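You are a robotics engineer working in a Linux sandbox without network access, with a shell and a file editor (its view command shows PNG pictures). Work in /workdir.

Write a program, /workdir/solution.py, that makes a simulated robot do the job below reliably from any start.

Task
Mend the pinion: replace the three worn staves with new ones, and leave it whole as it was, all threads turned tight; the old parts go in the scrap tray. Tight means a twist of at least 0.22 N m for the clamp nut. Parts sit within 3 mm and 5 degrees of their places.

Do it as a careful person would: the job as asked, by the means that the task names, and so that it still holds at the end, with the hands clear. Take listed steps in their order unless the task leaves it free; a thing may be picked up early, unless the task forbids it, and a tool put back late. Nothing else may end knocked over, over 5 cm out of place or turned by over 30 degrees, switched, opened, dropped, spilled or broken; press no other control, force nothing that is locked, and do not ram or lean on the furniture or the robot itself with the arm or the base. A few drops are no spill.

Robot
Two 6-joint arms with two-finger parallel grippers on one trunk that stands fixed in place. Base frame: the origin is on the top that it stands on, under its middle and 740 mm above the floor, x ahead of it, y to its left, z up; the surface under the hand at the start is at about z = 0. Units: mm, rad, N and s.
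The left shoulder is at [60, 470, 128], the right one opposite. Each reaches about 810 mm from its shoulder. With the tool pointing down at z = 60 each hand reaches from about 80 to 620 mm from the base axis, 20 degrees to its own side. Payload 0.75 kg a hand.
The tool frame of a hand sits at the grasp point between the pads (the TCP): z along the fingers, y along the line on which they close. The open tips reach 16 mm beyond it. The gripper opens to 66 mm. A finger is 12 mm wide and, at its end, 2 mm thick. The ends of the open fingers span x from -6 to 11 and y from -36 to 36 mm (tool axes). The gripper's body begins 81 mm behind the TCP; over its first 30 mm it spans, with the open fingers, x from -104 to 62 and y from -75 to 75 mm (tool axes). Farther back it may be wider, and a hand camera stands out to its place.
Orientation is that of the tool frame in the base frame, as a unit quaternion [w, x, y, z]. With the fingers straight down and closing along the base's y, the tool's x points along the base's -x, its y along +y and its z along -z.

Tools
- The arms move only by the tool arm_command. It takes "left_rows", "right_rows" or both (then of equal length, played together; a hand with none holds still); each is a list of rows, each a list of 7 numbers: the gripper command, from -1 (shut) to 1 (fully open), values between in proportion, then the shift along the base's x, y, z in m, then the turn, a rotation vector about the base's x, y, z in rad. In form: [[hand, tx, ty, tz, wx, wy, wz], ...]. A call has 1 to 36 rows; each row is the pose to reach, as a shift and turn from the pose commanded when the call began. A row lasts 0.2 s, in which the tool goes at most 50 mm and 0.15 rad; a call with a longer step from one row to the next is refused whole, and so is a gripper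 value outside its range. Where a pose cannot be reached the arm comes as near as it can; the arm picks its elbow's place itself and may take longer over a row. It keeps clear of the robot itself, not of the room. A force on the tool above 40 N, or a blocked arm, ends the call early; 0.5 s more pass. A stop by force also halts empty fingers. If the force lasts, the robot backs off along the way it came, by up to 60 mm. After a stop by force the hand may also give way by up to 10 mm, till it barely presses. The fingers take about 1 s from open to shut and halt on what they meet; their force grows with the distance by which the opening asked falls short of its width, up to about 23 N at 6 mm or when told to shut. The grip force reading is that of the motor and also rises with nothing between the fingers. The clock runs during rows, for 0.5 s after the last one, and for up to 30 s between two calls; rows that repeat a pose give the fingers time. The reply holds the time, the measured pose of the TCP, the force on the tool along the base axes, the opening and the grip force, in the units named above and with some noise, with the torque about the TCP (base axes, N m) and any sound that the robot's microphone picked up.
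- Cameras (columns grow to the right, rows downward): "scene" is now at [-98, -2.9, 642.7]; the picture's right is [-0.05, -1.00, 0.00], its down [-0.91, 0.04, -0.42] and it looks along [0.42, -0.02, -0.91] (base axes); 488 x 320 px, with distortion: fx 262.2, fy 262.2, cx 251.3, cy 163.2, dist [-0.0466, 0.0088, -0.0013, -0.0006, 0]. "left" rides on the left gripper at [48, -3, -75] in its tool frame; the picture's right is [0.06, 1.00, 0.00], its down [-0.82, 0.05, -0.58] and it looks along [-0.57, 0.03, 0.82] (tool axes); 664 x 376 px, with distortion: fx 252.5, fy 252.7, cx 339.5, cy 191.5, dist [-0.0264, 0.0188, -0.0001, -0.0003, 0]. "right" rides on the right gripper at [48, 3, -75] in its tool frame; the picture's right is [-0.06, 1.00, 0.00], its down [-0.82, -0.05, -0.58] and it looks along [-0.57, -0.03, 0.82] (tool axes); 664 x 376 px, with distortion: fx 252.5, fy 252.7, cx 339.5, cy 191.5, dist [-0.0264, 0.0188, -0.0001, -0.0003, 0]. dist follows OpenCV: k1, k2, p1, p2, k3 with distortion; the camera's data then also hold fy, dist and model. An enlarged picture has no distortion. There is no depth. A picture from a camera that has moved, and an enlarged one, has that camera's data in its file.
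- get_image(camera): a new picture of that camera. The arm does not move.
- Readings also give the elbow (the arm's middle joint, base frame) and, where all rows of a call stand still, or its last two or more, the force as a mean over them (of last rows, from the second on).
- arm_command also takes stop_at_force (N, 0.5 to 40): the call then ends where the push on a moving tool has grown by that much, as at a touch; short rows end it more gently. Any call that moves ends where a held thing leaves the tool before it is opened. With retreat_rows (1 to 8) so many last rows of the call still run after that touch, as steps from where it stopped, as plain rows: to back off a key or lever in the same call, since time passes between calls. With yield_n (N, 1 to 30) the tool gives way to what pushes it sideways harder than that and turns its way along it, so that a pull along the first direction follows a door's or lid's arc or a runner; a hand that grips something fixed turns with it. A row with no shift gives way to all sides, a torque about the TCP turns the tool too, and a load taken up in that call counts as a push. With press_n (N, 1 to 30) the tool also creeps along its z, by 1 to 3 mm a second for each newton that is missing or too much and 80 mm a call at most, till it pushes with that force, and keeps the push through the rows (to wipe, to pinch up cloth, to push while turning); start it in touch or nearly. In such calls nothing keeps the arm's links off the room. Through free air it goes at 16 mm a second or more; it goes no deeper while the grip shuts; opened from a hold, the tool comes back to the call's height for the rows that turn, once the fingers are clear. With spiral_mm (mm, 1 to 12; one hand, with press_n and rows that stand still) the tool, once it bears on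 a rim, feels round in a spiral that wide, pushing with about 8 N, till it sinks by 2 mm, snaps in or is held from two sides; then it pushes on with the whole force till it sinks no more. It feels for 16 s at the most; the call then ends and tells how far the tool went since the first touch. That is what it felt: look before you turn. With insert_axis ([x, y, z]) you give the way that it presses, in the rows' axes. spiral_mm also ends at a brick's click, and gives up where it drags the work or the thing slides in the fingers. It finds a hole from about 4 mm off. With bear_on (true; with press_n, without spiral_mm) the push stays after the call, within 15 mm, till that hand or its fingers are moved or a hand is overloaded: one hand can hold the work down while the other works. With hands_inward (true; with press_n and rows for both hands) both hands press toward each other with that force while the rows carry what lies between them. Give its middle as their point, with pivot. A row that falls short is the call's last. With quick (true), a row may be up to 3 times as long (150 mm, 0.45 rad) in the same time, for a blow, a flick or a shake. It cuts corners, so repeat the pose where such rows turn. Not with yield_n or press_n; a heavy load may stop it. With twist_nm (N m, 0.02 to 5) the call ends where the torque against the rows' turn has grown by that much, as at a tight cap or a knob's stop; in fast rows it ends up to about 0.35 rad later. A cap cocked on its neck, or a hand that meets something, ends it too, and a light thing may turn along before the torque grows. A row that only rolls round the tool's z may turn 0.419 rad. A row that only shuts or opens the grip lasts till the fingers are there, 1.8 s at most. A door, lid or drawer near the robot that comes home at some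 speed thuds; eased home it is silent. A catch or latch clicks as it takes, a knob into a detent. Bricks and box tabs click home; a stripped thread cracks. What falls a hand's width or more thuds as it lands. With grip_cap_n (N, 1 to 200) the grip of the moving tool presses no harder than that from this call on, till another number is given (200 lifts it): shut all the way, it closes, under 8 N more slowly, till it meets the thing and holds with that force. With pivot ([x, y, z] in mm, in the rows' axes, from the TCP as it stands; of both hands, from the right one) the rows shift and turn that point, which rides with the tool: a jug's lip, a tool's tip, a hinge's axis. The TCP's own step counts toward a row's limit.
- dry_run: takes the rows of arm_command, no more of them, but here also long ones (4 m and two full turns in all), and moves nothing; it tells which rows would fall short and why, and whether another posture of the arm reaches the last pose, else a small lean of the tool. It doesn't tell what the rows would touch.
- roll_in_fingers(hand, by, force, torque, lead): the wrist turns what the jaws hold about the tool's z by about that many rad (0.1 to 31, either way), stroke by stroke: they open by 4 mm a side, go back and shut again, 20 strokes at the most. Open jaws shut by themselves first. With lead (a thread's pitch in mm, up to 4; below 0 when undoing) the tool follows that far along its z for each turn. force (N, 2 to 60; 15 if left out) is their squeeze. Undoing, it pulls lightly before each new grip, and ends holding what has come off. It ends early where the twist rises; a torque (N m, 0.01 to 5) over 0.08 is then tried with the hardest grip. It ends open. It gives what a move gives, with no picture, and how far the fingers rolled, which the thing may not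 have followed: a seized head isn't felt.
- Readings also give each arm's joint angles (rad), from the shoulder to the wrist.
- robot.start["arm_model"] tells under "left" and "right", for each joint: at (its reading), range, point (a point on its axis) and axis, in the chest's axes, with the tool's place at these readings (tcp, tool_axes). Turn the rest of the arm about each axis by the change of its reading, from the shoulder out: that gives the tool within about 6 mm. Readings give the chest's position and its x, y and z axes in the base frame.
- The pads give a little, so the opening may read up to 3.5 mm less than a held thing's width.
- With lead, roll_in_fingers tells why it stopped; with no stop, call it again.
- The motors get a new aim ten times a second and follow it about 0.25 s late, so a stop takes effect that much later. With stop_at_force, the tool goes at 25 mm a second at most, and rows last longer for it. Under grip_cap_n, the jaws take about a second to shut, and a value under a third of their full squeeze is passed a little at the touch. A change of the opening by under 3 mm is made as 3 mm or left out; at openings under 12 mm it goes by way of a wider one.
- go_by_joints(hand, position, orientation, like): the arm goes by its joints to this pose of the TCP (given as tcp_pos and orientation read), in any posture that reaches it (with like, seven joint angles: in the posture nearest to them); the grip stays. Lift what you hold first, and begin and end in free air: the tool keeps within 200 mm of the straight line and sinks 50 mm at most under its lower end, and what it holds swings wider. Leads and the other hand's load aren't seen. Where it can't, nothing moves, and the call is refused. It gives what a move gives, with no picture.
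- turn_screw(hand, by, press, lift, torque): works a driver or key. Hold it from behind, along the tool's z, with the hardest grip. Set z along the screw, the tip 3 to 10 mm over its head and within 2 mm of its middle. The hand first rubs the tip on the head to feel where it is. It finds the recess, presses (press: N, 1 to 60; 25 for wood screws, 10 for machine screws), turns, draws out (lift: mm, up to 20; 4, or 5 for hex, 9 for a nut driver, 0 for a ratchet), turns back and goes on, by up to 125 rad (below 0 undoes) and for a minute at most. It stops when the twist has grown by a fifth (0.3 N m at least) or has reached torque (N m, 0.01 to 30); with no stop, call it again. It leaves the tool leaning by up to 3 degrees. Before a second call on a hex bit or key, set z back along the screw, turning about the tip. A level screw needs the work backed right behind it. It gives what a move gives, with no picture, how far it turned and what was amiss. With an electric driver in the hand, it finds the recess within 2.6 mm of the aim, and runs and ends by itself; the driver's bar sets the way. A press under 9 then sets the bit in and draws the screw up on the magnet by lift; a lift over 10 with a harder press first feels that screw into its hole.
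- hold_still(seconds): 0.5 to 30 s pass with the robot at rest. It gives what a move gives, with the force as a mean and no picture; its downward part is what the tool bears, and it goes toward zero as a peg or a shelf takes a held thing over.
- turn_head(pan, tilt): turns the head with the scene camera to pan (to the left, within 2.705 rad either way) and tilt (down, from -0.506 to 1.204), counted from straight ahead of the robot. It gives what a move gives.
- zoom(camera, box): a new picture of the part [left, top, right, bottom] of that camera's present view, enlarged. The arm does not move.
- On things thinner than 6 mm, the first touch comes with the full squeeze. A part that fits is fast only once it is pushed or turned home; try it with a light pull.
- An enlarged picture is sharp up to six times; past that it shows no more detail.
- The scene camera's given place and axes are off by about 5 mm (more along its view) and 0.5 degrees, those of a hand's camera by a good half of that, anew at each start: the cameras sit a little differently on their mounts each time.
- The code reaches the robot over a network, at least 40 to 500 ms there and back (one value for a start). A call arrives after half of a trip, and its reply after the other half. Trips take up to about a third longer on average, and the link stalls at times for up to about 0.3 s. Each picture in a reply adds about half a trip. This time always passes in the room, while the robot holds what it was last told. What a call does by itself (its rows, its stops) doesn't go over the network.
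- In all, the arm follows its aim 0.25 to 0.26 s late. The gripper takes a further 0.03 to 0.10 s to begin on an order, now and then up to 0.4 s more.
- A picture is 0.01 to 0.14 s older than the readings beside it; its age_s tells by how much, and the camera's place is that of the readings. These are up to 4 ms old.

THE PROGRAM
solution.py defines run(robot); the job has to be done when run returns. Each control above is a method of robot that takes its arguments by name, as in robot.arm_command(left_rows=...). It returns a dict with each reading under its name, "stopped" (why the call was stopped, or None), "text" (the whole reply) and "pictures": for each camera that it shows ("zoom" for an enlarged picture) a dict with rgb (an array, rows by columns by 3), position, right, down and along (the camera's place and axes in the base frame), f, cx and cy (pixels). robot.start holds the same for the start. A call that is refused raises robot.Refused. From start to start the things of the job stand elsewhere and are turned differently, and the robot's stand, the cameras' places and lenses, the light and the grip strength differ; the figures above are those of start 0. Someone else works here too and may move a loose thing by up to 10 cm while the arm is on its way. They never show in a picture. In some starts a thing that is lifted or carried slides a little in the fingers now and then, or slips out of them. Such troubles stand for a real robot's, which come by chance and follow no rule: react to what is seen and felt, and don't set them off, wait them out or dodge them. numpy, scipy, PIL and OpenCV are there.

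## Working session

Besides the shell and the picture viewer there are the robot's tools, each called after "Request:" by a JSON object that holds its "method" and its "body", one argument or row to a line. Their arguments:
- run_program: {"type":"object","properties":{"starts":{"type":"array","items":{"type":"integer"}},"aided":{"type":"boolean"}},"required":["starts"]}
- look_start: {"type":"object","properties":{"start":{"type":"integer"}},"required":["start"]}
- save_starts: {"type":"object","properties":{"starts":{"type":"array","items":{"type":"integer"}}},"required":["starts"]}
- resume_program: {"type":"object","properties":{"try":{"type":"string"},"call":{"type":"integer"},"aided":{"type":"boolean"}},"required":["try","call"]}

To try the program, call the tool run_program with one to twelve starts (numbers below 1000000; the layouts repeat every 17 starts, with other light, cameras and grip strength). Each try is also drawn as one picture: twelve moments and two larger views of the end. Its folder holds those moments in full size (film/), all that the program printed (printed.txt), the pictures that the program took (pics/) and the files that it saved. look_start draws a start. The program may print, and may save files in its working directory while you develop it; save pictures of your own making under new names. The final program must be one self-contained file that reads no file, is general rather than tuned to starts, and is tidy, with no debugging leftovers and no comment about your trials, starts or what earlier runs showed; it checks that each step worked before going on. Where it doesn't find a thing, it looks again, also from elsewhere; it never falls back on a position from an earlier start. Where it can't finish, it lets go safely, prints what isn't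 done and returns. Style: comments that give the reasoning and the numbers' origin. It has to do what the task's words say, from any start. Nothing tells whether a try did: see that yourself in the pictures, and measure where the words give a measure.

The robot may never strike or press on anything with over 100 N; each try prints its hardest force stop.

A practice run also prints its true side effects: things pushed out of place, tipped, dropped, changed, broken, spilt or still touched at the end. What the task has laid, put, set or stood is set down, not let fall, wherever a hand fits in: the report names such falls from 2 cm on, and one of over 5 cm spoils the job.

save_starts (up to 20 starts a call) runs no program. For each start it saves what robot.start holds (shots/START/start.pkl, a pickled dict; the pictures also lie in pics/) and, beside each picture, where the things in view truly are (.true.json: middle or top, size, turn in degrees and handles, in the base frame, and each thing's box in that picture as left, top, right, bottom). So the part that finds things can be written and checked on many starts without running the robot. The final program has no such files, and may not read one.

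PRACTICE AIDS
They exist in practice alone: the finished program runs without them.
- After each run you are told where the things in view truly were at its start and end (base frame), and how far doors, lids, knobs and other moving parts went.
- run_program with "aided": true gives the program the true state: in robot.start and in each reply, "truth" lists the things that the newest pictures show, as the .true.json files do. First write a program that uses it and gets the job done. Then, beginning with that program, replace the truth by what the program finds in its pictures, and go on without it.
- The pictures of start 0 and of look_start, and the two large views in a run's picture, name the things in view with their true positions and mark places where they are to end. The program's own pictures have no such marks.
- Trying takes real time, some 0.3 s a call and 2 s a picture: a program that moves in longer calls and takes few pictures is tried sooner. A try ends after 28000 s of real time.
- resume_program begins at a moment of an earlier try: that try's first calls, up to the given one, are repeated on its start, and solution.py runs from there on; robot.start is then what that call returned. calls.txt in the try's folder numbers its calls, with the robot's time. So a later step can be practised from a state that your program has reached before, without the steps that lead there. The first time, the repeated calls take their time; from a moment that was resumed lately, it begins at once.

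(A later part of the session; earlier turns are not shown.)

Request:
{"method": "run_program", "body": {
  "starts": [0,1,2]
}}

```text
start 0: the program ran to its end; ended at 1150 s after 473 calls; force stops 0; side effects: none; picture: runs/022_start0/film.png
truly, at the start (base frame, mm): pale stave middle [298.0, 333.0, 54.0], turned -94.0 degrees; pale stave middle [230.0, 75.0, 76.0], turned -90.0 degrees; pale stave middle [294.0, 273.0, 54.0], turned -94.0 degrees; pale stave middle [160.0, 75.0, 76.0], turned -90.0 degrees; pale stave middle [290.0, 213.0, 54.0], turned -94.0 degrees; pale stave middle [160.0, 5.0, 76.0], turned -90.0 degrees; top disc middle [195.0, 40.0, 133.0], turned -90.0 degrees; clamp nut middle [195.0, 40.0, 165.0], turned -90.0 degrees; worn stave middle [145.0, 40.0, 76.0], turned -90.0 degrees; scrap top [234.0, -188.0, 4.0], turned -118.0 degrees; stave rack middle [294.0, 273.0, 8.0], turned -94.0 degrees; lantern leaflet middle [459.0, -210.0, 133.0], turned -90.0 degrees; scrap tray middle [234.0, -188.0, 18.0], turned -118.0 degrees
truly, at the end (base frame, mm): pale stave middle [195.0, -10.0, 76.0], turned -90.0 degrees; pale stave middle [230.0, 5.0, 76.0], turned 30.0 degrees; pale stave middle [245.0, 40.0, 76.0], turned -90.0 degrees; pale stave middle [230.0, 75.0, 76.0], turned -90.0 degrees; pale stave middle [145.0, 40.0, 76.0], turned -95.0 degrees; pale stave middle [160.0, 75.0, 76.0], turned -90.0 degrees; pale stave middle [195.0, 90.0, 76.0], turned -167.0 degrees; pale stave middle [160.0, 5.0, 76.0], turned -90.0 degrees; top disc middle [195.0, 40.0, 133.0], turned -90.0 degrees; clamp nut middle [195.0, 40.0, 165.0], turned 7.0 degrees; worn stave middle [235.0, -190.0, 14.0], turned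 152.0 degrees; worn stave middle [212.0, -178.0, 14.0], turned -28.0 degrees; worn stave middle [260.0, -203.0, 14.0], turned -29.0 degrees; scrap top [236.0, -186.0, 4.0], turned -118.0 degrees; stave rack middle [294.0, 273.0, 8.0], turned -94.0 degrees; lantern leaflet middle [459.0, -210.0, 133.0], turned -90.0 degrees
The pinion is mended.

start 1: the program ran to its end; ended at 1467 s after 591 calls; force stops 0; side effects: none; picture: runs/022_start1/film.png
truly, at the start (base frame, mm): pale stave middle [245.0, -60.0, 76.0], turned -90.0 degrees; pale stave middle [402.0, 280.0, 54.0], turned -108.0 degrees; pale stave middle [280.0, 25.0, 76.0], turned -90.0 degrees; pale stave middle [384.0, 223.0, 54.0], turned -108.0 degrees; pale stave middle [210.0, 25.0, 76.0], turned -90.0 degrees; pale stave middle [365.0, 166.0, 54.0], turned -108.0 degrees; pale stave middle [210.0, -45.0, 76.0], turned -90.0 degrees; top disc middle [245.0, -10.0, 133.0], turned -90.0 degrees; clamp nut middle [245.0, -10.0, 165.0], turned -90.0 degrees; worn stave middle [280.0, -45.0, 76.0], turned -90.0 degrees; worn stave middle [245.0, 40.0, 76.0], turned -90.0 degrees; worn stave middle [195.0, -10.0, 76.0], turned -90.0 degrees; scrap top [218.0, -265.0, 4.0], turned -106.0 degrees; scrap tray middle [218.0, -265.0, 18.0], turned -106.0 degrees; stave rack middle [384.0, 223.0, 8.0], turned -108.0 degrees; lantern leaflet middle [510.0, -273.0, 133.0], turned -101.0 degrees
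truly, at the end (base frame, mm): pale stave middle [245.0, -60.0, 76.0], turned -90.0 degrees; pale stave middle [280.0, -45.0, 76.0], turned 26.0 degrees; pale stave middle [295.0, -10.0, 76.0], turned -90.0 degrees; pale stave middle [280.0, 25.0, 76.0], turned -90.0 degrees; pale stave middle [195.0, -10.0, 76.0], turned -105.0 degrees; pale stave middle [210.0, 25.0, 76.0], turned -90.0 degrees; pale stave middle [245.0, 40.0, 76.0], turned 169.0 degrees; pale stave middle [210.0, -45.0, 76.0], turned -90.0 degrees; top disc middle [245.0, -10.0, 133.0], turned -90.0 degrees; clamp nut middle [245.0, -10.0, 165.0], turned 71.0 degrees; worn stave middle [222.0, -263.0, 14.0], turned 75.0 degrees; worn stave middle [233.0, -220.0, 14.0], turned -105.0 degrees; worn stave middle [207.0, -301.0, 14.0], turned -106.0 degrees; scrap top [222.0, -264.0, 4.0], turned -105.0 degrees; lantern leaflet middle [510.0, -273.0, 133.0], turned -101.0 degrees; scrap tray middle [222.0, -264.0, 18.0], turned -105.0 degrees
The pinion is mended.

start 2: the program ran to its end; ended at 1286 s after 518 calls; force stops 0; side effects: none; picture: runs/022_start2/film.png
truly, at the start (base frame, mm): pale stave middle [121.0, 337.0, 54.0], turned -83.0 degrees; pale stave middle [128.0, 277.0, 54.0], turned -83.0 degrees; pale stave middle [110.0, 75.0, 76.0], turned -90.0 degrees; pale stave middle [135.0, 217.0, 54.0], turned -83.0 degrees; pale stave middle [110.0, 5.0, 76.0], turned -90.0 degrees; top disc middle [145.0, 40.0, 133.0], turned -90.0 degrees; clamp nut middle [145.0, 40.0, 165.0], turned -90.0 degrees; worn stave middle [95.0, 40.0, 76.0], turned -90.0 degrees; scrap top [152.0, -180.0, 4.0], turned -126.0 degrees; stave rack middle [128.0, 277.0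, 8.0], turned -83.0 degrees; lantern leaflet middle [401.0, -137.0, 133.0], turned -96.0 degrees
truly, at the end (base frame, mm): pale stave middle [145.0, -10.0, 76.0], turned -90.0 degrees; pale stave middle [180.0, 4.0, 76.0], turned 78.0 degrees; pale stave middle [195.0, 40.0, 76.0], turned -90.0 degrees; pale stave middle [180.0, 75.0, 76.0], turned -90.0 degrees; pale stave middle [95.0, 40.0, 76.0], turned -70.0 degrees; pale stave middle [110.0, 75.0, 76.0], turned -90.0 degrees; pale stave middle [145.0, 90.0, 76.0], turned -136.0 degrees; pale stave middle [110.0, 5.0, 76.0], turned -90.0 degrees; top disc middle [145.0, 40.0, 133.0], turned -91.0 degrees; clamp nut middle [145.0, 40.0, 165.0], turned -1.0 degrees; worn stave middle [150.0, -180.0, 14.0], turned 144.0 degrees; worn stave middle [131.0, -163.0, 14.0], turned 144.0 degrees; worn stave middle [174.0, -194.0, 14.0], turned -36.0 degrees; scrap top [153.0, -179.0, 4.0], turned -126.0 degrees; lantern leaflet middle [401.0, -137.0, 133.0], turned -96.0 degrees; stave rack middle [127.0, 280.0, 8.0], turned -83.0 degrees
The pinion is mended.
```

```bash
cd /workdir; ls; ls runs | tail -8; wc -l dev/src/*.py
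```

```text
dev
mont.py
pics
runs
shots
solution.py
start0
020_start0
021_start0
021_start1
021_start2
021_start3
022_start0
022_start1
022_start2
   82 dev/src/00_head.py
  335 dev/src/10_view.py
  119 dev/src/20_parts.py
   53 dev/src/25_room.py
  342 dev/src/30_arm.py
  154 dev/src/40_bench.py
  231 dev/src/50_clamp.py
  173 dev/src/60_staves.py
   58 dev/src/70_job.py
 1547 total
```

```bash
cd /workdir; cat dev/src/00_head.py dev/src/10_view.py dev/src/20_parts.py
```

```text
"""Mend the lantern pinion: nut off, top disc off, three worn staves out, three new ones in, disc and nut back.

Units are mm and rad, in the base frame. The arms read their pose some degrees wrong and stick in their joints, so
each arm is first calibrated against the top disc's holes, and each fit is made from a close look with a hand camera.
"""
import copy

import cv2
import numpy as np
from scipy import ndimage
from scipy.optimize import least_squares
from scipy.spatial import ConvexHull
from scipy.spatial.transform import Rotation

X, Y, Z = np.eye(3)
DOWN = np.diag([-1.0, 1.0, -1.0])       # the tool's axes with the fingers straight down


class Trouble(Exception):
    """A step that could not be made to work; its text says why."""


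class Mishap(Trouble):
    """One try at a step went wrong; the step may be tried again."""


def unit(v):
    v = np.asarray(v, float)
    return v / np.maximum(np.linalg.norm(v, axis=-1, keepdims=True), 1e-12)


def turn(rotvec):
    return Rotation.from_rotvec(rotvec).as_matrix()


def rotvec(matrix):
    return Rotation.from_matrix(matrix).as_rotvec()


def heading(angle):
    return np.array([np.cos(angle), np.sin(angle), 0.0])


def bearing(v):
    return np.arctan2(v[1], v[0])


def wrap(angle, period=2 * np.pi):
    return (angle + period / 2) % period - period / 2


def at_height(point, z):
    return np.array([point[0], point[1], z], float)


def gap(a, b):
    """Distance between two points, seen from above."""
    return np.hypot(a[0] - b[0], a[1] - b[1])


def hand_axes(side, lean=0.0):
    """Tool axes with the camera's side (tool x) toward the bearing `side`, the wrist leaning that way by `lean`."""
    return turn(Z * (side + np.pi)) @ turn(-Y * lean) @ DOWN


def with_point_at(place, rot, point):
    """The tool's pose with axes `rot` that brings `point` (tool frame) to `place`."""
    return place - rot @ point, rot


def yaw_of(rot):
    return bearing(rot[:, 0])


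def tilt_of(rot):
    return np.arccos(np.clip(rot[2, 2], -1, 1))


def upright(axis):
    """The least rotation that turns `axis` into the vertical."""
    cross = np.cross(unit(axis), Z)
    return turn(unit(cross) * np.arctan2(np.linalg.norm(cross), unit(axis)[2]))


# ---------------------------------------------------------------------------------------------------------------
# Pictures, and fitting outlines to them

RED = np.array([1.0, 0.0, 0.0])         # wood against iron, holes and fingers differs most in red
ANY = np.zeros(3)                       # for edges whose colours depend on the light or on what lies behind
ORIGIN, LEVEL = np.zeros(3), np.eye(3)
SEEN = 0.5                              # the share of an outline that must show: 0.7 or more does, by chance under 0.4


class View:
    """A picture with its camera's place `eye` and axes `rot` (columns: right, down, along)."""

    def __init__(self, picture):
        self.rgb = picture['rgb'].astype(np.float32)
        self.soft = cv2.GaussianBlur(self.rgb, (0, 0), 0.8) + 8    # the 8 keeps grain in the dark from counting
        self.eye = np.array(picture['position'], float)
        self.rot = Rotation.from_matrix(np.array([picture[k] for k in ('right', 'down', 'along')]).T).as_matrix()
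        self.focal = np.array([picture['f'], picture.get('fy', picture['f'])], float)
        self.centre = np.array([picture['cx'], picture['cy']], float)
        self.dist = np.array(picture.get('dist', np.zeros(5)), float)
        self.clear = np.ones(self.rgb.shape[:2], np.float32)       # 0 where something known is in the way
        self.clear[:3] = self.clear[-3:] = self.clear[:, :3] = self.clear[:, -3:] = 0

    def placed(self, eye, rot):
        view = copy.copy(self)
        view.eye, view.rot = eye, rot
        return view

    def pixels(self, points):
        p = (np.asarray(points, float) - self.eye) @ self.rot
        depth = np.maximum(p[..., 2], 1e-3)
        x, y = p[..., 0] / depth, p[..., 1] / depth
        k1, k2, p1, p2, k3 = self.dist
        r = np.minimum(x * x + y * y, 4.0)      # the lens formula only holds within the picture
        g = 1 + k1 * r + k2 * r * r + k3 * r ** 3
        bent = [x * g + 2 * p1 * x * y + p2 * (r + 2 * x * x), y * g + p1 * (r + 2 * y * y) + 2 * p2 * x * y]
        return np.stack(bent, -1) * self.focal + self.centre

    def ray(self, pixel):
        lens = np.array([[self.focal[0], 0, self.centre[0]], [0, self.focal[1], self.centre[1]], [0, 0, 1]])
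        x, y = cv2.undistortPoints(np.array([[pixel]], float), lens, self.dist)[0, 0]
        return unit(self.rot @ [x, y, 1.0])

    def on_level(self, pixel, z):
        ray = self.ray(pixel)
        return self.eye + ray * (z - self.eye[2]) / ray[2]

    def scale(self, point):
        """Pixels to the mm at that point."""
        return self.focal[0] / ((point - self.eye) @ self.rot[:, 2])

    def box(self, point, zoom):
        """The part of this picture to ask for, to have it enlarged about a point."""
        size = np.array(self.rgb.shape[1::-1])
        half = np.round(size / zoom / 2)
        middle = np.clip(np.round(self.pixels(point)), half, size - half)
        return [int(v) for v in (*(middle - half), *(middle + half))]

    def hide(self, points, margin=0.0):
        """Mark the convex body with these corners, grown by `margin` pixels, as in the way."""
        hull = cv2.convexHull(np.clip(self.pixels(points), -2e4, 2e4).astype(np.int32))
        cv2.fillConvexPoly(self.clear, hull, 0)
        if margin >= 1:
            cv2.polylines(self.clear, [hull], True, 0, int(2 * margin))

    def colours(self, points):
        """The colours at those of the points that are in sight."""
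        uv = self.pixels(points)
        return sample(self.soft, uv)[sample(self.clear, uv) > 0.5]


def sample(image, uv):
    """Bilinear look-up at the pixels uv[..., (column, row)]."""
    rows, columns = image.shape[:2]
    u, v = np.clip(uv[..., 0], 0, columns - 1.001), np.clip(uv[..., 1], 0, rows - 1.001)
    i, j = v.astype(int), u.astype(int)
    a, b = v - i, u - j
    if image.ndim == 3:
        a, b = a[..., None], b[..., None]
    return (1 - a) * ((1 - b) * image[i, j] + b * image[i, j + 1]) + \
        a * ((1 - b) * image[i + 1, j] + b * image[i + 1, j + 1])


# An outline is an array with a row for each edge point: its place, the edge's direction, the direction across the
# edge, and the colour that fades in that direction (zero where any change of colour is to count).

def outline(points, along, across, colour):
    points = np.asarray(points, float)
    parts = [np.broadcast_to(part, points.shape) for part in (points, along, across, colour)]
    return np.stack(parts, 1)


def line_edge(a, b, across, colour, count):
    a, b = np.array(a, float), np.array(b, float)
    return outline(a + (b - a) * ((np.arange(count) + 0.5) / count)[:, None], unit(b - a), across, colour)


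def arc_edge(centre, radius, colour, count, middle=0.0, span=2 * np.pi):
    """A level arc about the bearing `middle`; the colour fades outward."""
    angle = middle + span * ((np.arange(count) + 0.5) / count - 0.5)
    out = np.stack([np.cos(angle), np.sin(angle), 0 * angle], 1)
    return outline(np.array(centre, float) + radius * out, np.cross(Z, out), out, colour)


def side_edges(foot, radius, low, high, eye, colour, count):
    """The two lines that bound an upright cylinder as seen from `eye`."""
    toward, spread = bearing(eye - foot), np.arccos(min(radius / max(gap(eye, foot), 1e-6), 1.0))
    outs = heading(toward + spread), heading(toward - spread)
    return np.vstack([line_edge(at_height(foot + radius * o, low), at_height(foot + radius * o, high), o, colour, count)
                      for o in outs])


def behind_posts(points, eye, posts):
    """Which points are hidden from `eye` by upright cylinders (foot, radius, low, high)."""
    hidden = np.zeros(len(points), bool)
    ray = eye - points
    flat = np.maximum(np.sum(ray[:, :2] ** 2, 1), 1e-9)
    for foot, radius, low, high in posts:
        nearest = np.sum((foot - points)[:, :2] * ray[:, :2], 1) / flat
        miss = np.sum((points + nearest[:, None] * ray - foot)[:, :2] ** 2, 1)
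        half = np.sqrt(np.maximum(radius ** 2 - miss, 0) / flat)
        first, last = np.maximum(nearest - half, 0), np.minimum(nearest + half, 1)
        heights = points[:, 2:] + ray[:, 2:] * np.stack([first, last], 1)
        hidden |= (last > first) & (heights.max(1) > low) & (heights.min(1) < high)
    return hidden


class Solid:
    """A convex body given by its corners, with an edge point for every 1.5 mm."""

    def __init__(self, corners):
        hull = ConvexHull(corners)
        self.planes, edges, faces = np.unique(hull.equations.round(6), axis=0), [], []
        for i, neighbours in enumerate(hull.neighbors):
            for j in neighbours[neighbours > i]:
                a, b = hull.points[np.intersect1d(hull.simplices[i], hull.simplices[j])]
                normals = hull.equations[[i, j], :3]
                if normals[0] @ normals[1] < 0.999:
                    edges.append(line_edge(a, b, normals.sum(0), ANY, int(np.ceil(np.linalg.norm(b - a) / 1.5))))
                    faces += [normals] * len(edges[-1])
        self.edges, self.faces = np.vstack(edges), np.array(faces)

    def shown(self, eye):
        """Its silhouette and those creases that face the eye."""
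        facing = np.sum(self.faces * (eye - self.edges[:, :1]), 2) > 0
        sharp = np.sum(self.faces[:, 0] * self.faces[:, 1], 1) < 0.85
        return self.edges[facing.any(1) & (sharp | ~facing.all(1))]

    def hides(self, points, eye):
        height = points @ self.planes[:, :3].T + self.planes[:, 3] + 0.2      # 0.2 spares its own edges
        rate = (eye - points) @ self.planes[:, :3].T + 1e-9
        crossing = -height / rate
        return np.where(rate < 0, crossing, 0).max(1).clip(0) < np.where(rate > 0, crossing, 1).min(1)


def in_picture(view, edges):
    """The pixels of an outline, and the unit steps across it."""
    uv = view.pixels(edges[:, 0])
    along = view.pixels(edges[:, 0] + 0.05 * edges[:, 1]) - uv
    across = unit(np.stack([along[:, 1], -along[:, 0]], 1))
    facing = np.sum((view.pixels(edges[:, 0] + 0.05 * edges[:, 2]) - uv) * across, 1)
    return uv, across * np.where(facing < 0, -1, 1)[:, None]


def contrast(inner, outer, level, colour):
    """How much the colour changes from inner to outer, as a share of `level`."""
    change = (inner - outer) / level
    return np.where(np.any(colour != 0, -1), np.sum(change * colour, -1), np.sqrt(np.mean(change ** 2, -1)))


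def nearest_edges(view, uv, across, colour, reach):
    """For each point, how far across the outline the picture's edge lies, and how strong it is."""
    steps = np.arange(-reach - 1.5, reach + 1.6, 0.5)
    strip = sample(view.soft, uv[:, None] + steps[:, None] * across[:, None])
    slope = contrast(strip[:, :-2], strip[:, 2:], strip.mean(1, keepdims=True), colour[:, None])
    steps = steps[1:-1]
    k = np.argmax((slope * np.exp(-0.5 * (steps / reach) ** 2))[:, 1:-1], 1) + 1
    before, peak, after = (slope[np.arange(len(k)), k + i] for i in (-1, 0, 1))
    between = np.clip(0.5 * (before - after) / np.minimum(before - 2 * peak + after, -1e-9), -1, 1)
    return steps[k] + 0.5 * between, np.where(np.abs(between) < 1, peak, 0)


class Fit:
    """The pose (`pos`, `rot`) of a thing, fitted so that its outline lies on the edges in a view.

    shape(eye) gives the outline in the thing's own frame as seen from `eye`, and which of its points are hidden.
    `doubt` is how far the first guess may be off (three shifts, three turns), and `reach` how far edges are sought.
    Afterwards `share` is the part of the outline in sight that found its edge, and `count` the number of its points.
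    """

    def __init__(self, view, shape, pos, rot, doubt, reach):
        doubt = np.array(doubt, float)
        self.pos, self.rot = pos, rot
        # Pixels within which an edge counts as met: the outlines are only true to some 0.3 mm.
        near = max(0.9, 0.3 * view.scale(self.pos))
        for stage in (1.0, 0.6, 0.35, 0.2, 0.0, 0.0):
            width = max(2 * near, stage * reach * view.scale(self.pos))
            rows, offsets, found = self.measure(view, shape, width)
            rows = rows * doubt
            away = np.r_[self.pos - pos, rotvec(self.rot @ rot.T)] / doubt
            step = np.zeros(6)
            for narrow in (2, 3, 4, 6):     # ever less weight for edges that belong to something else
                # Edges are good to 0.15 px, but neighbours err alike, so each is counted as 0.5 px.
                weights = found / (1 + ((offsets - rows @ step) * narrow / width) ** 2) ** 2 / 0.5 ** 2
                normal = (rows.T * weights) @ rows + np.eye(6)
                step = np.linalg.solve(normal, (rows.T * weights) @ offsets - away)
            self.pos, self.rot = self.pos + (step * doubt)[:3], turn((step * doubt)[3:]) @ self.rot
        self.count = int(np.sum(found & (np.abs(offsets - rows @ step) < near)))
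        self.share = self.count / max(len(found), 1)

    def measure(self, view, shape, reach):
        edges = posed(view, shape, self.pos, self.rot)
        edges = edges[sample(view.clear, view.pixels(edges[:, 0])) > 0.5]
        uv, across = in_picture(view, edges)
        offsets, strength = nearest_edges(view, uv, across, edges[:, 3], reach)
        by_shift = np.stack([np.sum((view.pixels(edges[:, 0] + 0.01 * a) - uv) * across, 1) / 0.01
                             for a in (X, Y, Z)], 1)
        rows = np.hstack([by_shift, np.cross(edges[:, 0] - self.pos, by_shift)])
        return rows, offsets, strength > 0.02


def posed(view, shape, pos, rot):
    """The unhidden part of a shape's outline, in the view's frame."""
    edges, hidden = shape(rot.T @ (view.eye - pos))
    edges = edges[~hidden].copy()
    edges[:, :3] = edges[:, :3] @ rot.T
    edges[:, 0] += pos
    return edges


def about(shape, point):
    """The same shape, told about another of its points."""
    def moved(eye):
        edges, hidden = shape(eye + point)
        return edges - [point, ORIGIN, ORIGIN, ORIGIN], hidden
    return moved


def edge_maps(view, colour, slack):
    """For 16 directions, how well an edge across which `colour` fades that way shows within `slack` pixels."""
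    logs = np.log(view.soft)
    by_u, by_v = (cv2.Sobel(logs, -1, *order, scale=-1 / 4) for order in ((1, 0), (0, 1)))
    if colour.any():
        by_u, by_v = by_u @ colour.astype(np.float32), by_v @ colour.astype(np.float32)
    slopes = [np.float32(np.cos(a)) * by_u + np.float32(np.sin(a)) * by_v for a in np.arange(16) * np.pi / 8]
    if not colour.any():
        slopes = [np.sqrt(np.mean(slope ** 2, 2)) for slope in slopes[:8]] * 2
    spot = cv2.getStructuringElement(cv2.MORPH_ELLIPSE, (2 * int(slack) + 1,) * 2)
    # Capped, so that a few very sharp edges can't outvote many faint ones.
    maps = [np.clip(slopes[i] - 1.5 * np.abs(slopes[i - 4]), 0, 0.12) * view.clear for i in range(16)]
    return np.array([cv2.GaussianBlur(cv2.dilate(m, spot), (0, 0), slack / 2) for m in maps])


def locate(view, shape, pos, rot, doubt, reach, angles=(0.0,), axis=Z, across=(X, Y)):
    """The best Fit of a shape that lies up to `reach` mm `across` from `pos`, turned about `axis` by one of `angles`."""
    step = max(1.5, reach / 16)
    steps = np.arange(-int(reach / step), int(reach / step) + 1) * step
    shifts = steps[:, None, None] * across[0] + steps[:, None] * across[1]
    maps, scores = {}, []
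    for angle in angles:
        edges = posed(view, shape, pos, turn(angle * axis) @ rot)
        edges = edges[::1 + len(edges) // 150]
        way = np.round(bearing(in_picture(view, edges)[1].T) * 8 / np.pi).astype(int) % 16
        uv = np.clip(view.pixels(edges[:, 0] + shifts[:, :, None]) + 0.5, 0, np.array(view.clear.shape[::-1]) - 1)
        uv, score = uv.astype(int), 0
        for colour in set(map(tuple, edges[:, 3])):
            if colour not in maps:
                maps[colour] = edge_maps(view, np.array(colour), max(1.0, 0.7 * step * view.scale(pos)))
            own = np.all(edges[:, 3] == colour, 1)
            score = score + maps[colour][way[own], uv[:, :, own, 1], uv[:, :, own, 0]].sum(2) / len(edges)
        scores.append(score)
    scores = np.array(scores)
    peaks = sorted(map(tuple, np.argwhere(scores == ndimage.maximum_filter(scores, 3))), key=lambda p: -scores[p])
    return max((Fit(view, shape, pos + shifts[i, j], turn(angles[k] * axis) @ rot, doubt, 1.5 * step)
                for k, i, j in peaks[:6]), key=lambda fit: fit.count)


class Plan:
    """A view redrawn as a map of the level `z` around `middle`, `half` mm each way, `step` mm to the cell."""

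    def __init__(self, view, middle, half, z, step=2.0):
        self.step = step
        x, y = (middle[i] + np.arange(-half[i], half[i] + step / 2, step) for i in (0, 1))
        self.points = np.stack(np.broadcast_arrays(x[:, None], y, float(z)), -1)
        uv = view.pixels(self.points)
        self.known = sample(view.clear, uv) > 0.5
        self.logs = np.log(sample(view.soft, uv)).astype(np.float32)

    def unlike_wood(self):
        """0 for the bench, rising to 1 for what is grey or green. Red over green doesn't change in a shadow."""
        redness = self.logs[..., 0] - self.logs[..., 1]
        wood = np.percentile(redness[self.known], 65)       # most of any view is bench, and that is the reddest
        return np.clip((wood - redness - 0.05) / 0.25, 0, 1)

    def dark_spots(self):
        """Up to 1 for what is under 22 mm across and darker than all around it."""
        red = self.logs[..., 0]
        return np.clip((ndimage.grey_closing(red, int(22 / self.step)) - red) / 0.3, 0, 1)

    def leave_out(self, point, radius):
        self.known &= np.linalg.norm((self.points - point)[..., :2], axis=-1) > radius

    def match(self, feature, stamp, size, angles, count=1):
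        """The best places for a stamp, as (score, place, angle).

        stamp(x, y) is above 0 on the thing and below 0 around it; the score is the feature's mean on it less 1.5
        times that around it, so that a corner of something larger scores low. Unknown cells count a little against.
        """
        cells = np.arange(-int(size / self.step), int(size / self.step) + 1) * self.step
        known = self.known.astype(np.float32)
        scores = []
        for angle in angles:
            c, s = np.cos(angle), np.sin(angle)
            pattern = stamp(c * cells[:, None] + s * cells, c * cells - s * cells[:, None])
            means = []
            for part, unknown in ((pattern > 0, 0.0), (pattern < 0, 0.6)):
                kernel = (part / part.sum()).astype(np.float32)
                total, share = (cv2.filter2D(image, -1, kernel, borderType=cv2.BORDER_CONSTANT)
                                for image in (feature.astype(np.float32) * known, known))
                means.append((total + 0.1 * unknown) / (share + 0.1))
            scores.append(means[0] - 1.5 * means[1])
        best, which = np.max(scores, 0), np.argmax(scores, 0)
        peaks = np.argwhere(best == ndimage.maximum_filter(best, int(size / self.step)))
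        peaks = sorted(map(tuple, peaks), key=lambda cell: -best[cell])[:count]
        return [(best[cell], self.points[cell], angles[which[cell]]) for cell in peaks]


def block(length, width, border):
    """The stamp of an oblong thing."""
    def stamp(x, y):
        outside = np.maximum(np.abs(x) - length / 2, np.abs(y) - width / 2)
        return (outside < 0) * 1.0 - ((outside > 2) & (outside < border))
    return stamp


# ---------------------------------------------------------------------------------------------------------------
# The parts. Sizes were measured in enlarged pictures; heights named _Z are above the bench.

RING = 50.0                             # the eight staves stand on this radius
STAVE_L, STAVE_R, TENON_L, TENON_R = 96.0, 10.0, 10.0, 6.0
SEAT_Z, FOOT_Z, DISC_Z = 38.0, 28.0, 114.0          # the lower disc's face; a stave's lower tip; the top disc's underside
DISC_R, DISC_THICK, HOLE_R = 68.5, 15.0, 6.5        # a disc's wooden face, within its iron band
HUB_R, HUB_TOP, SQUARE = 20.0, 38.0, 22.6           # the top disc's hub, from the disc's underside, and its hole
NUT_Z, STUD_Z = 152.0, 164.0            # the nut's base when it is home; the tip of the thread
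PITCH = 1.5
RACK, RACK_FOOT_Z, RACK_PITCH = (180.0, 80.0), 6.0, 60.0
TRAY, TRAY_RIM_Z, TRAY_FLOOR_Z = (170.0, 130.0), 35.0, 4.0


def hole_place(k):
    return RING * heading(k * np.pi / 4)


def disc_shape(eye):
    """The top disc about the middle of its underside: its rim and its holes."""
    face = DISC_THICK * Z
    edges = np.vstack([arc_edge(face, DISC_R, RED, 120)] +
                      [arc_edge(face + hole_place(k), HOLE_R, -RED, 20) for k in range(8)])
    return edges, behind_posts(edges[:, 0], eye, [(ORIGIN, HUB_R + 1, 0, HUB_TOP + 12)])


def bare_disc_shape(eye):
    """The same without the nut, when the square hole in its hub shows as well."""
    edges, hidden = disc_shape(eye)
    sides = [line_edge(HUB_TOP * Z + SQUARE / 2 * (out - along), HUB_TOP * Z + SQUARE / 2 * (out + along), out, -RED, 14)
             for out, along in ((X, Y), (-X, Y), (Y, X), (-Y, X))]
    return np.vstack([edges] + sides), np.r_[hidden, np.zeros(4 * 14, bool)]


def blind_hole(view, pos, rot):
    """Which of the top disc's holes doesn't show on its face; that tells one way round from the seven others."""
    def change(k):
        middle = hole_place(k) + DISC_THICK * Z
        inner, outer = (sample(view.soft, view.pixels(pos + arc_edge(middle, r, ANY, 24)[:, 0] @ rot.T))
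                        for r in (HOLE_R - 1.5, HOLE_R + 2))
        return np.mean(contrast(inner, outer, (inner + outer) / 2, ANY))
    return int(np.argmin([change(k) for k in range(8)]))


def holes_stamp(x, y):
    angle = wrap(np.arctan2(y, x), np.pi / 4)
    away = np.hypot(np.hypot(x, y) * np.cos(angle) - RING, np.hypot(x, y) * np.sin(angle))
    return (away < HOLE_R - 1) * 1.0 - ((away > HOLE_R + 3) & (away < 16))


WING = [(8.3, 11.7), (17.2, 24.8), (23.5, 24.8), (26.8, 21.5), (26.8, 12.3), (16.4, 3), (8.3, 3)]   # radius, height
NUT = [Solid([r * heading(a) + z * Z for r, z in ((18, 0), (18, 3), (9.9, 12)) for a in np.arange(24) * np.pi / 12]),
       *(Solid([(s * r, y, z) for r, z in WING for y in (-2.3, 2.3)]) for s in (-1, 1))]


def nut_shape(eye):
    """The wing nut about the middle of its base, wings along x."""
    edges = np.vstack([solid.shown(eye) for solid in NUT] + [arc_edge(12 * Z, 5.8, ANY, 30)])
    return edges, np.any([solid.hides(edges[:, 0], eye) for solid in NUT], 0)


def tray_shape(eye):
    """The straight parts of the tray's rim, about the middle of its underside."""
    edges = np.vstack([line_edge(TRAY_RIM_Z * Z + out * a / 2 - along * (b / 2 - 15),
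                                 TRAY_RIM_Z * Z + out * a / 2 + along * (b / 2 - 15), out, ANY, 30)
                       for out, along, (a, b) in ((X, Y, TRAY), (-X, Y, TRAY), (Y, X, TRAY[::-1]), (-Y, X, TRAY[::-1]))])
    return edges, np.zeros(len(edges), bool)


def stave_posts(foot):
    return [(foot, STAVE_R, foot[2] + TENON_L, foot[2] + STAVE_L - TENON_L), (foot, TENON_R, foot[2], foot[2] + STAVE_L)]


def stave_edges(foot, eye):
    """An upright stave's outline, without the middle of its sides, which wear has narrowed on the old ones."""
    low, high, toward = foot[2] + TENON_L, foot[2] + STAVE_L - TENON_L, bearing(eye - foot)
    return np.vstack([side_edges(foot, STAVE_R, low, low + 20, eye, ANY, 8),
                      side_edges(foot, STAVE_R, high - 20, high, eye, ANY, 10),
                      arc_edge(at_height(foot, low + 0.3), STAVE_R - 0.1, ANY, 14, toward, 2.8),
                      arc_edge(at_height(foot, high), STAVE_R - 0.4, ANY, 14, toward, 2.8),
                      arc_edge(at_height(foot, high - 0.3), STAVE_R - 0.2, ANY, 14, toward + np.pi, 2.8),
                      arc_edge(at_height(foot, high), TENON_R, ANY, 10, toward, 2.8),
                      side_edges(foot, TENON_R, high, high + 7, eye, ANY, 4),
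                      arc_edge(at_height(foot, foot[2] + STAVE_L), 4.0, ANY, 16)])


def in_shadow_of(posts, edges, eye):
    """Which edge points the posts hide; they are taken a little thin so as to spare their own edges."""
    return behind_posts(edges[:, 0], eye, [(foot, r - 0.6, low + 0.3, high - 0.3) for foot, r, low, high in posts])


def stave_shape(eye):
    """One stave about its lower tip."""
    edges = stave_edges(ORIGIN, eye)
    return edges, in_shadow_of(stave_posts(ORIGIN), edges, eye)


def stave_corners(foot, rot):
    """Points that enclose a stave, for masking it in a picture."""
    return foot + np.vstack([arc_edge(z * Z, r + 1, ANY, 12)[:, 0] for z, r in (
        (0, TENON_R), (TENON_L, STAVE_R), (STAVE_L - TENON_L, STAVE_R), (STAVE_L, TENON_R))]) @ rot.T


def cage_posts(filled):
    """The opened pinion's staves and arbor about its foot."""
    arbor = [(ORIGIN, 14.0, 0.0, 150.0), (ORIGIN, 5.0, 0.0, STUD_Z)]
    return arbor + [post for k in filled for post in stave_posts(hole_place(k) + FOOT_Z * Z)]


def cage_shape(filled):
    """The opened pinion about its foot: the lower disc's rim, the staves in the holes `filled`, the other holes."""
    def shape(eye):
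        edges = np.vstack([arc_edge(SEAT_Z * Z, DISC_R, RED, 160)] +
                          [stave_edges(hole_place(k) + FOOT_Z * Z, eye) if k in filled else
                           arc_edge(hole_place(k) + SEAT_Z * Z, HOLE_R - 0.1, -RED, 40) for k in range(8)])
        return edges, in_shadow_of(cage_posts(filled), edges, eye)
    return shape
```

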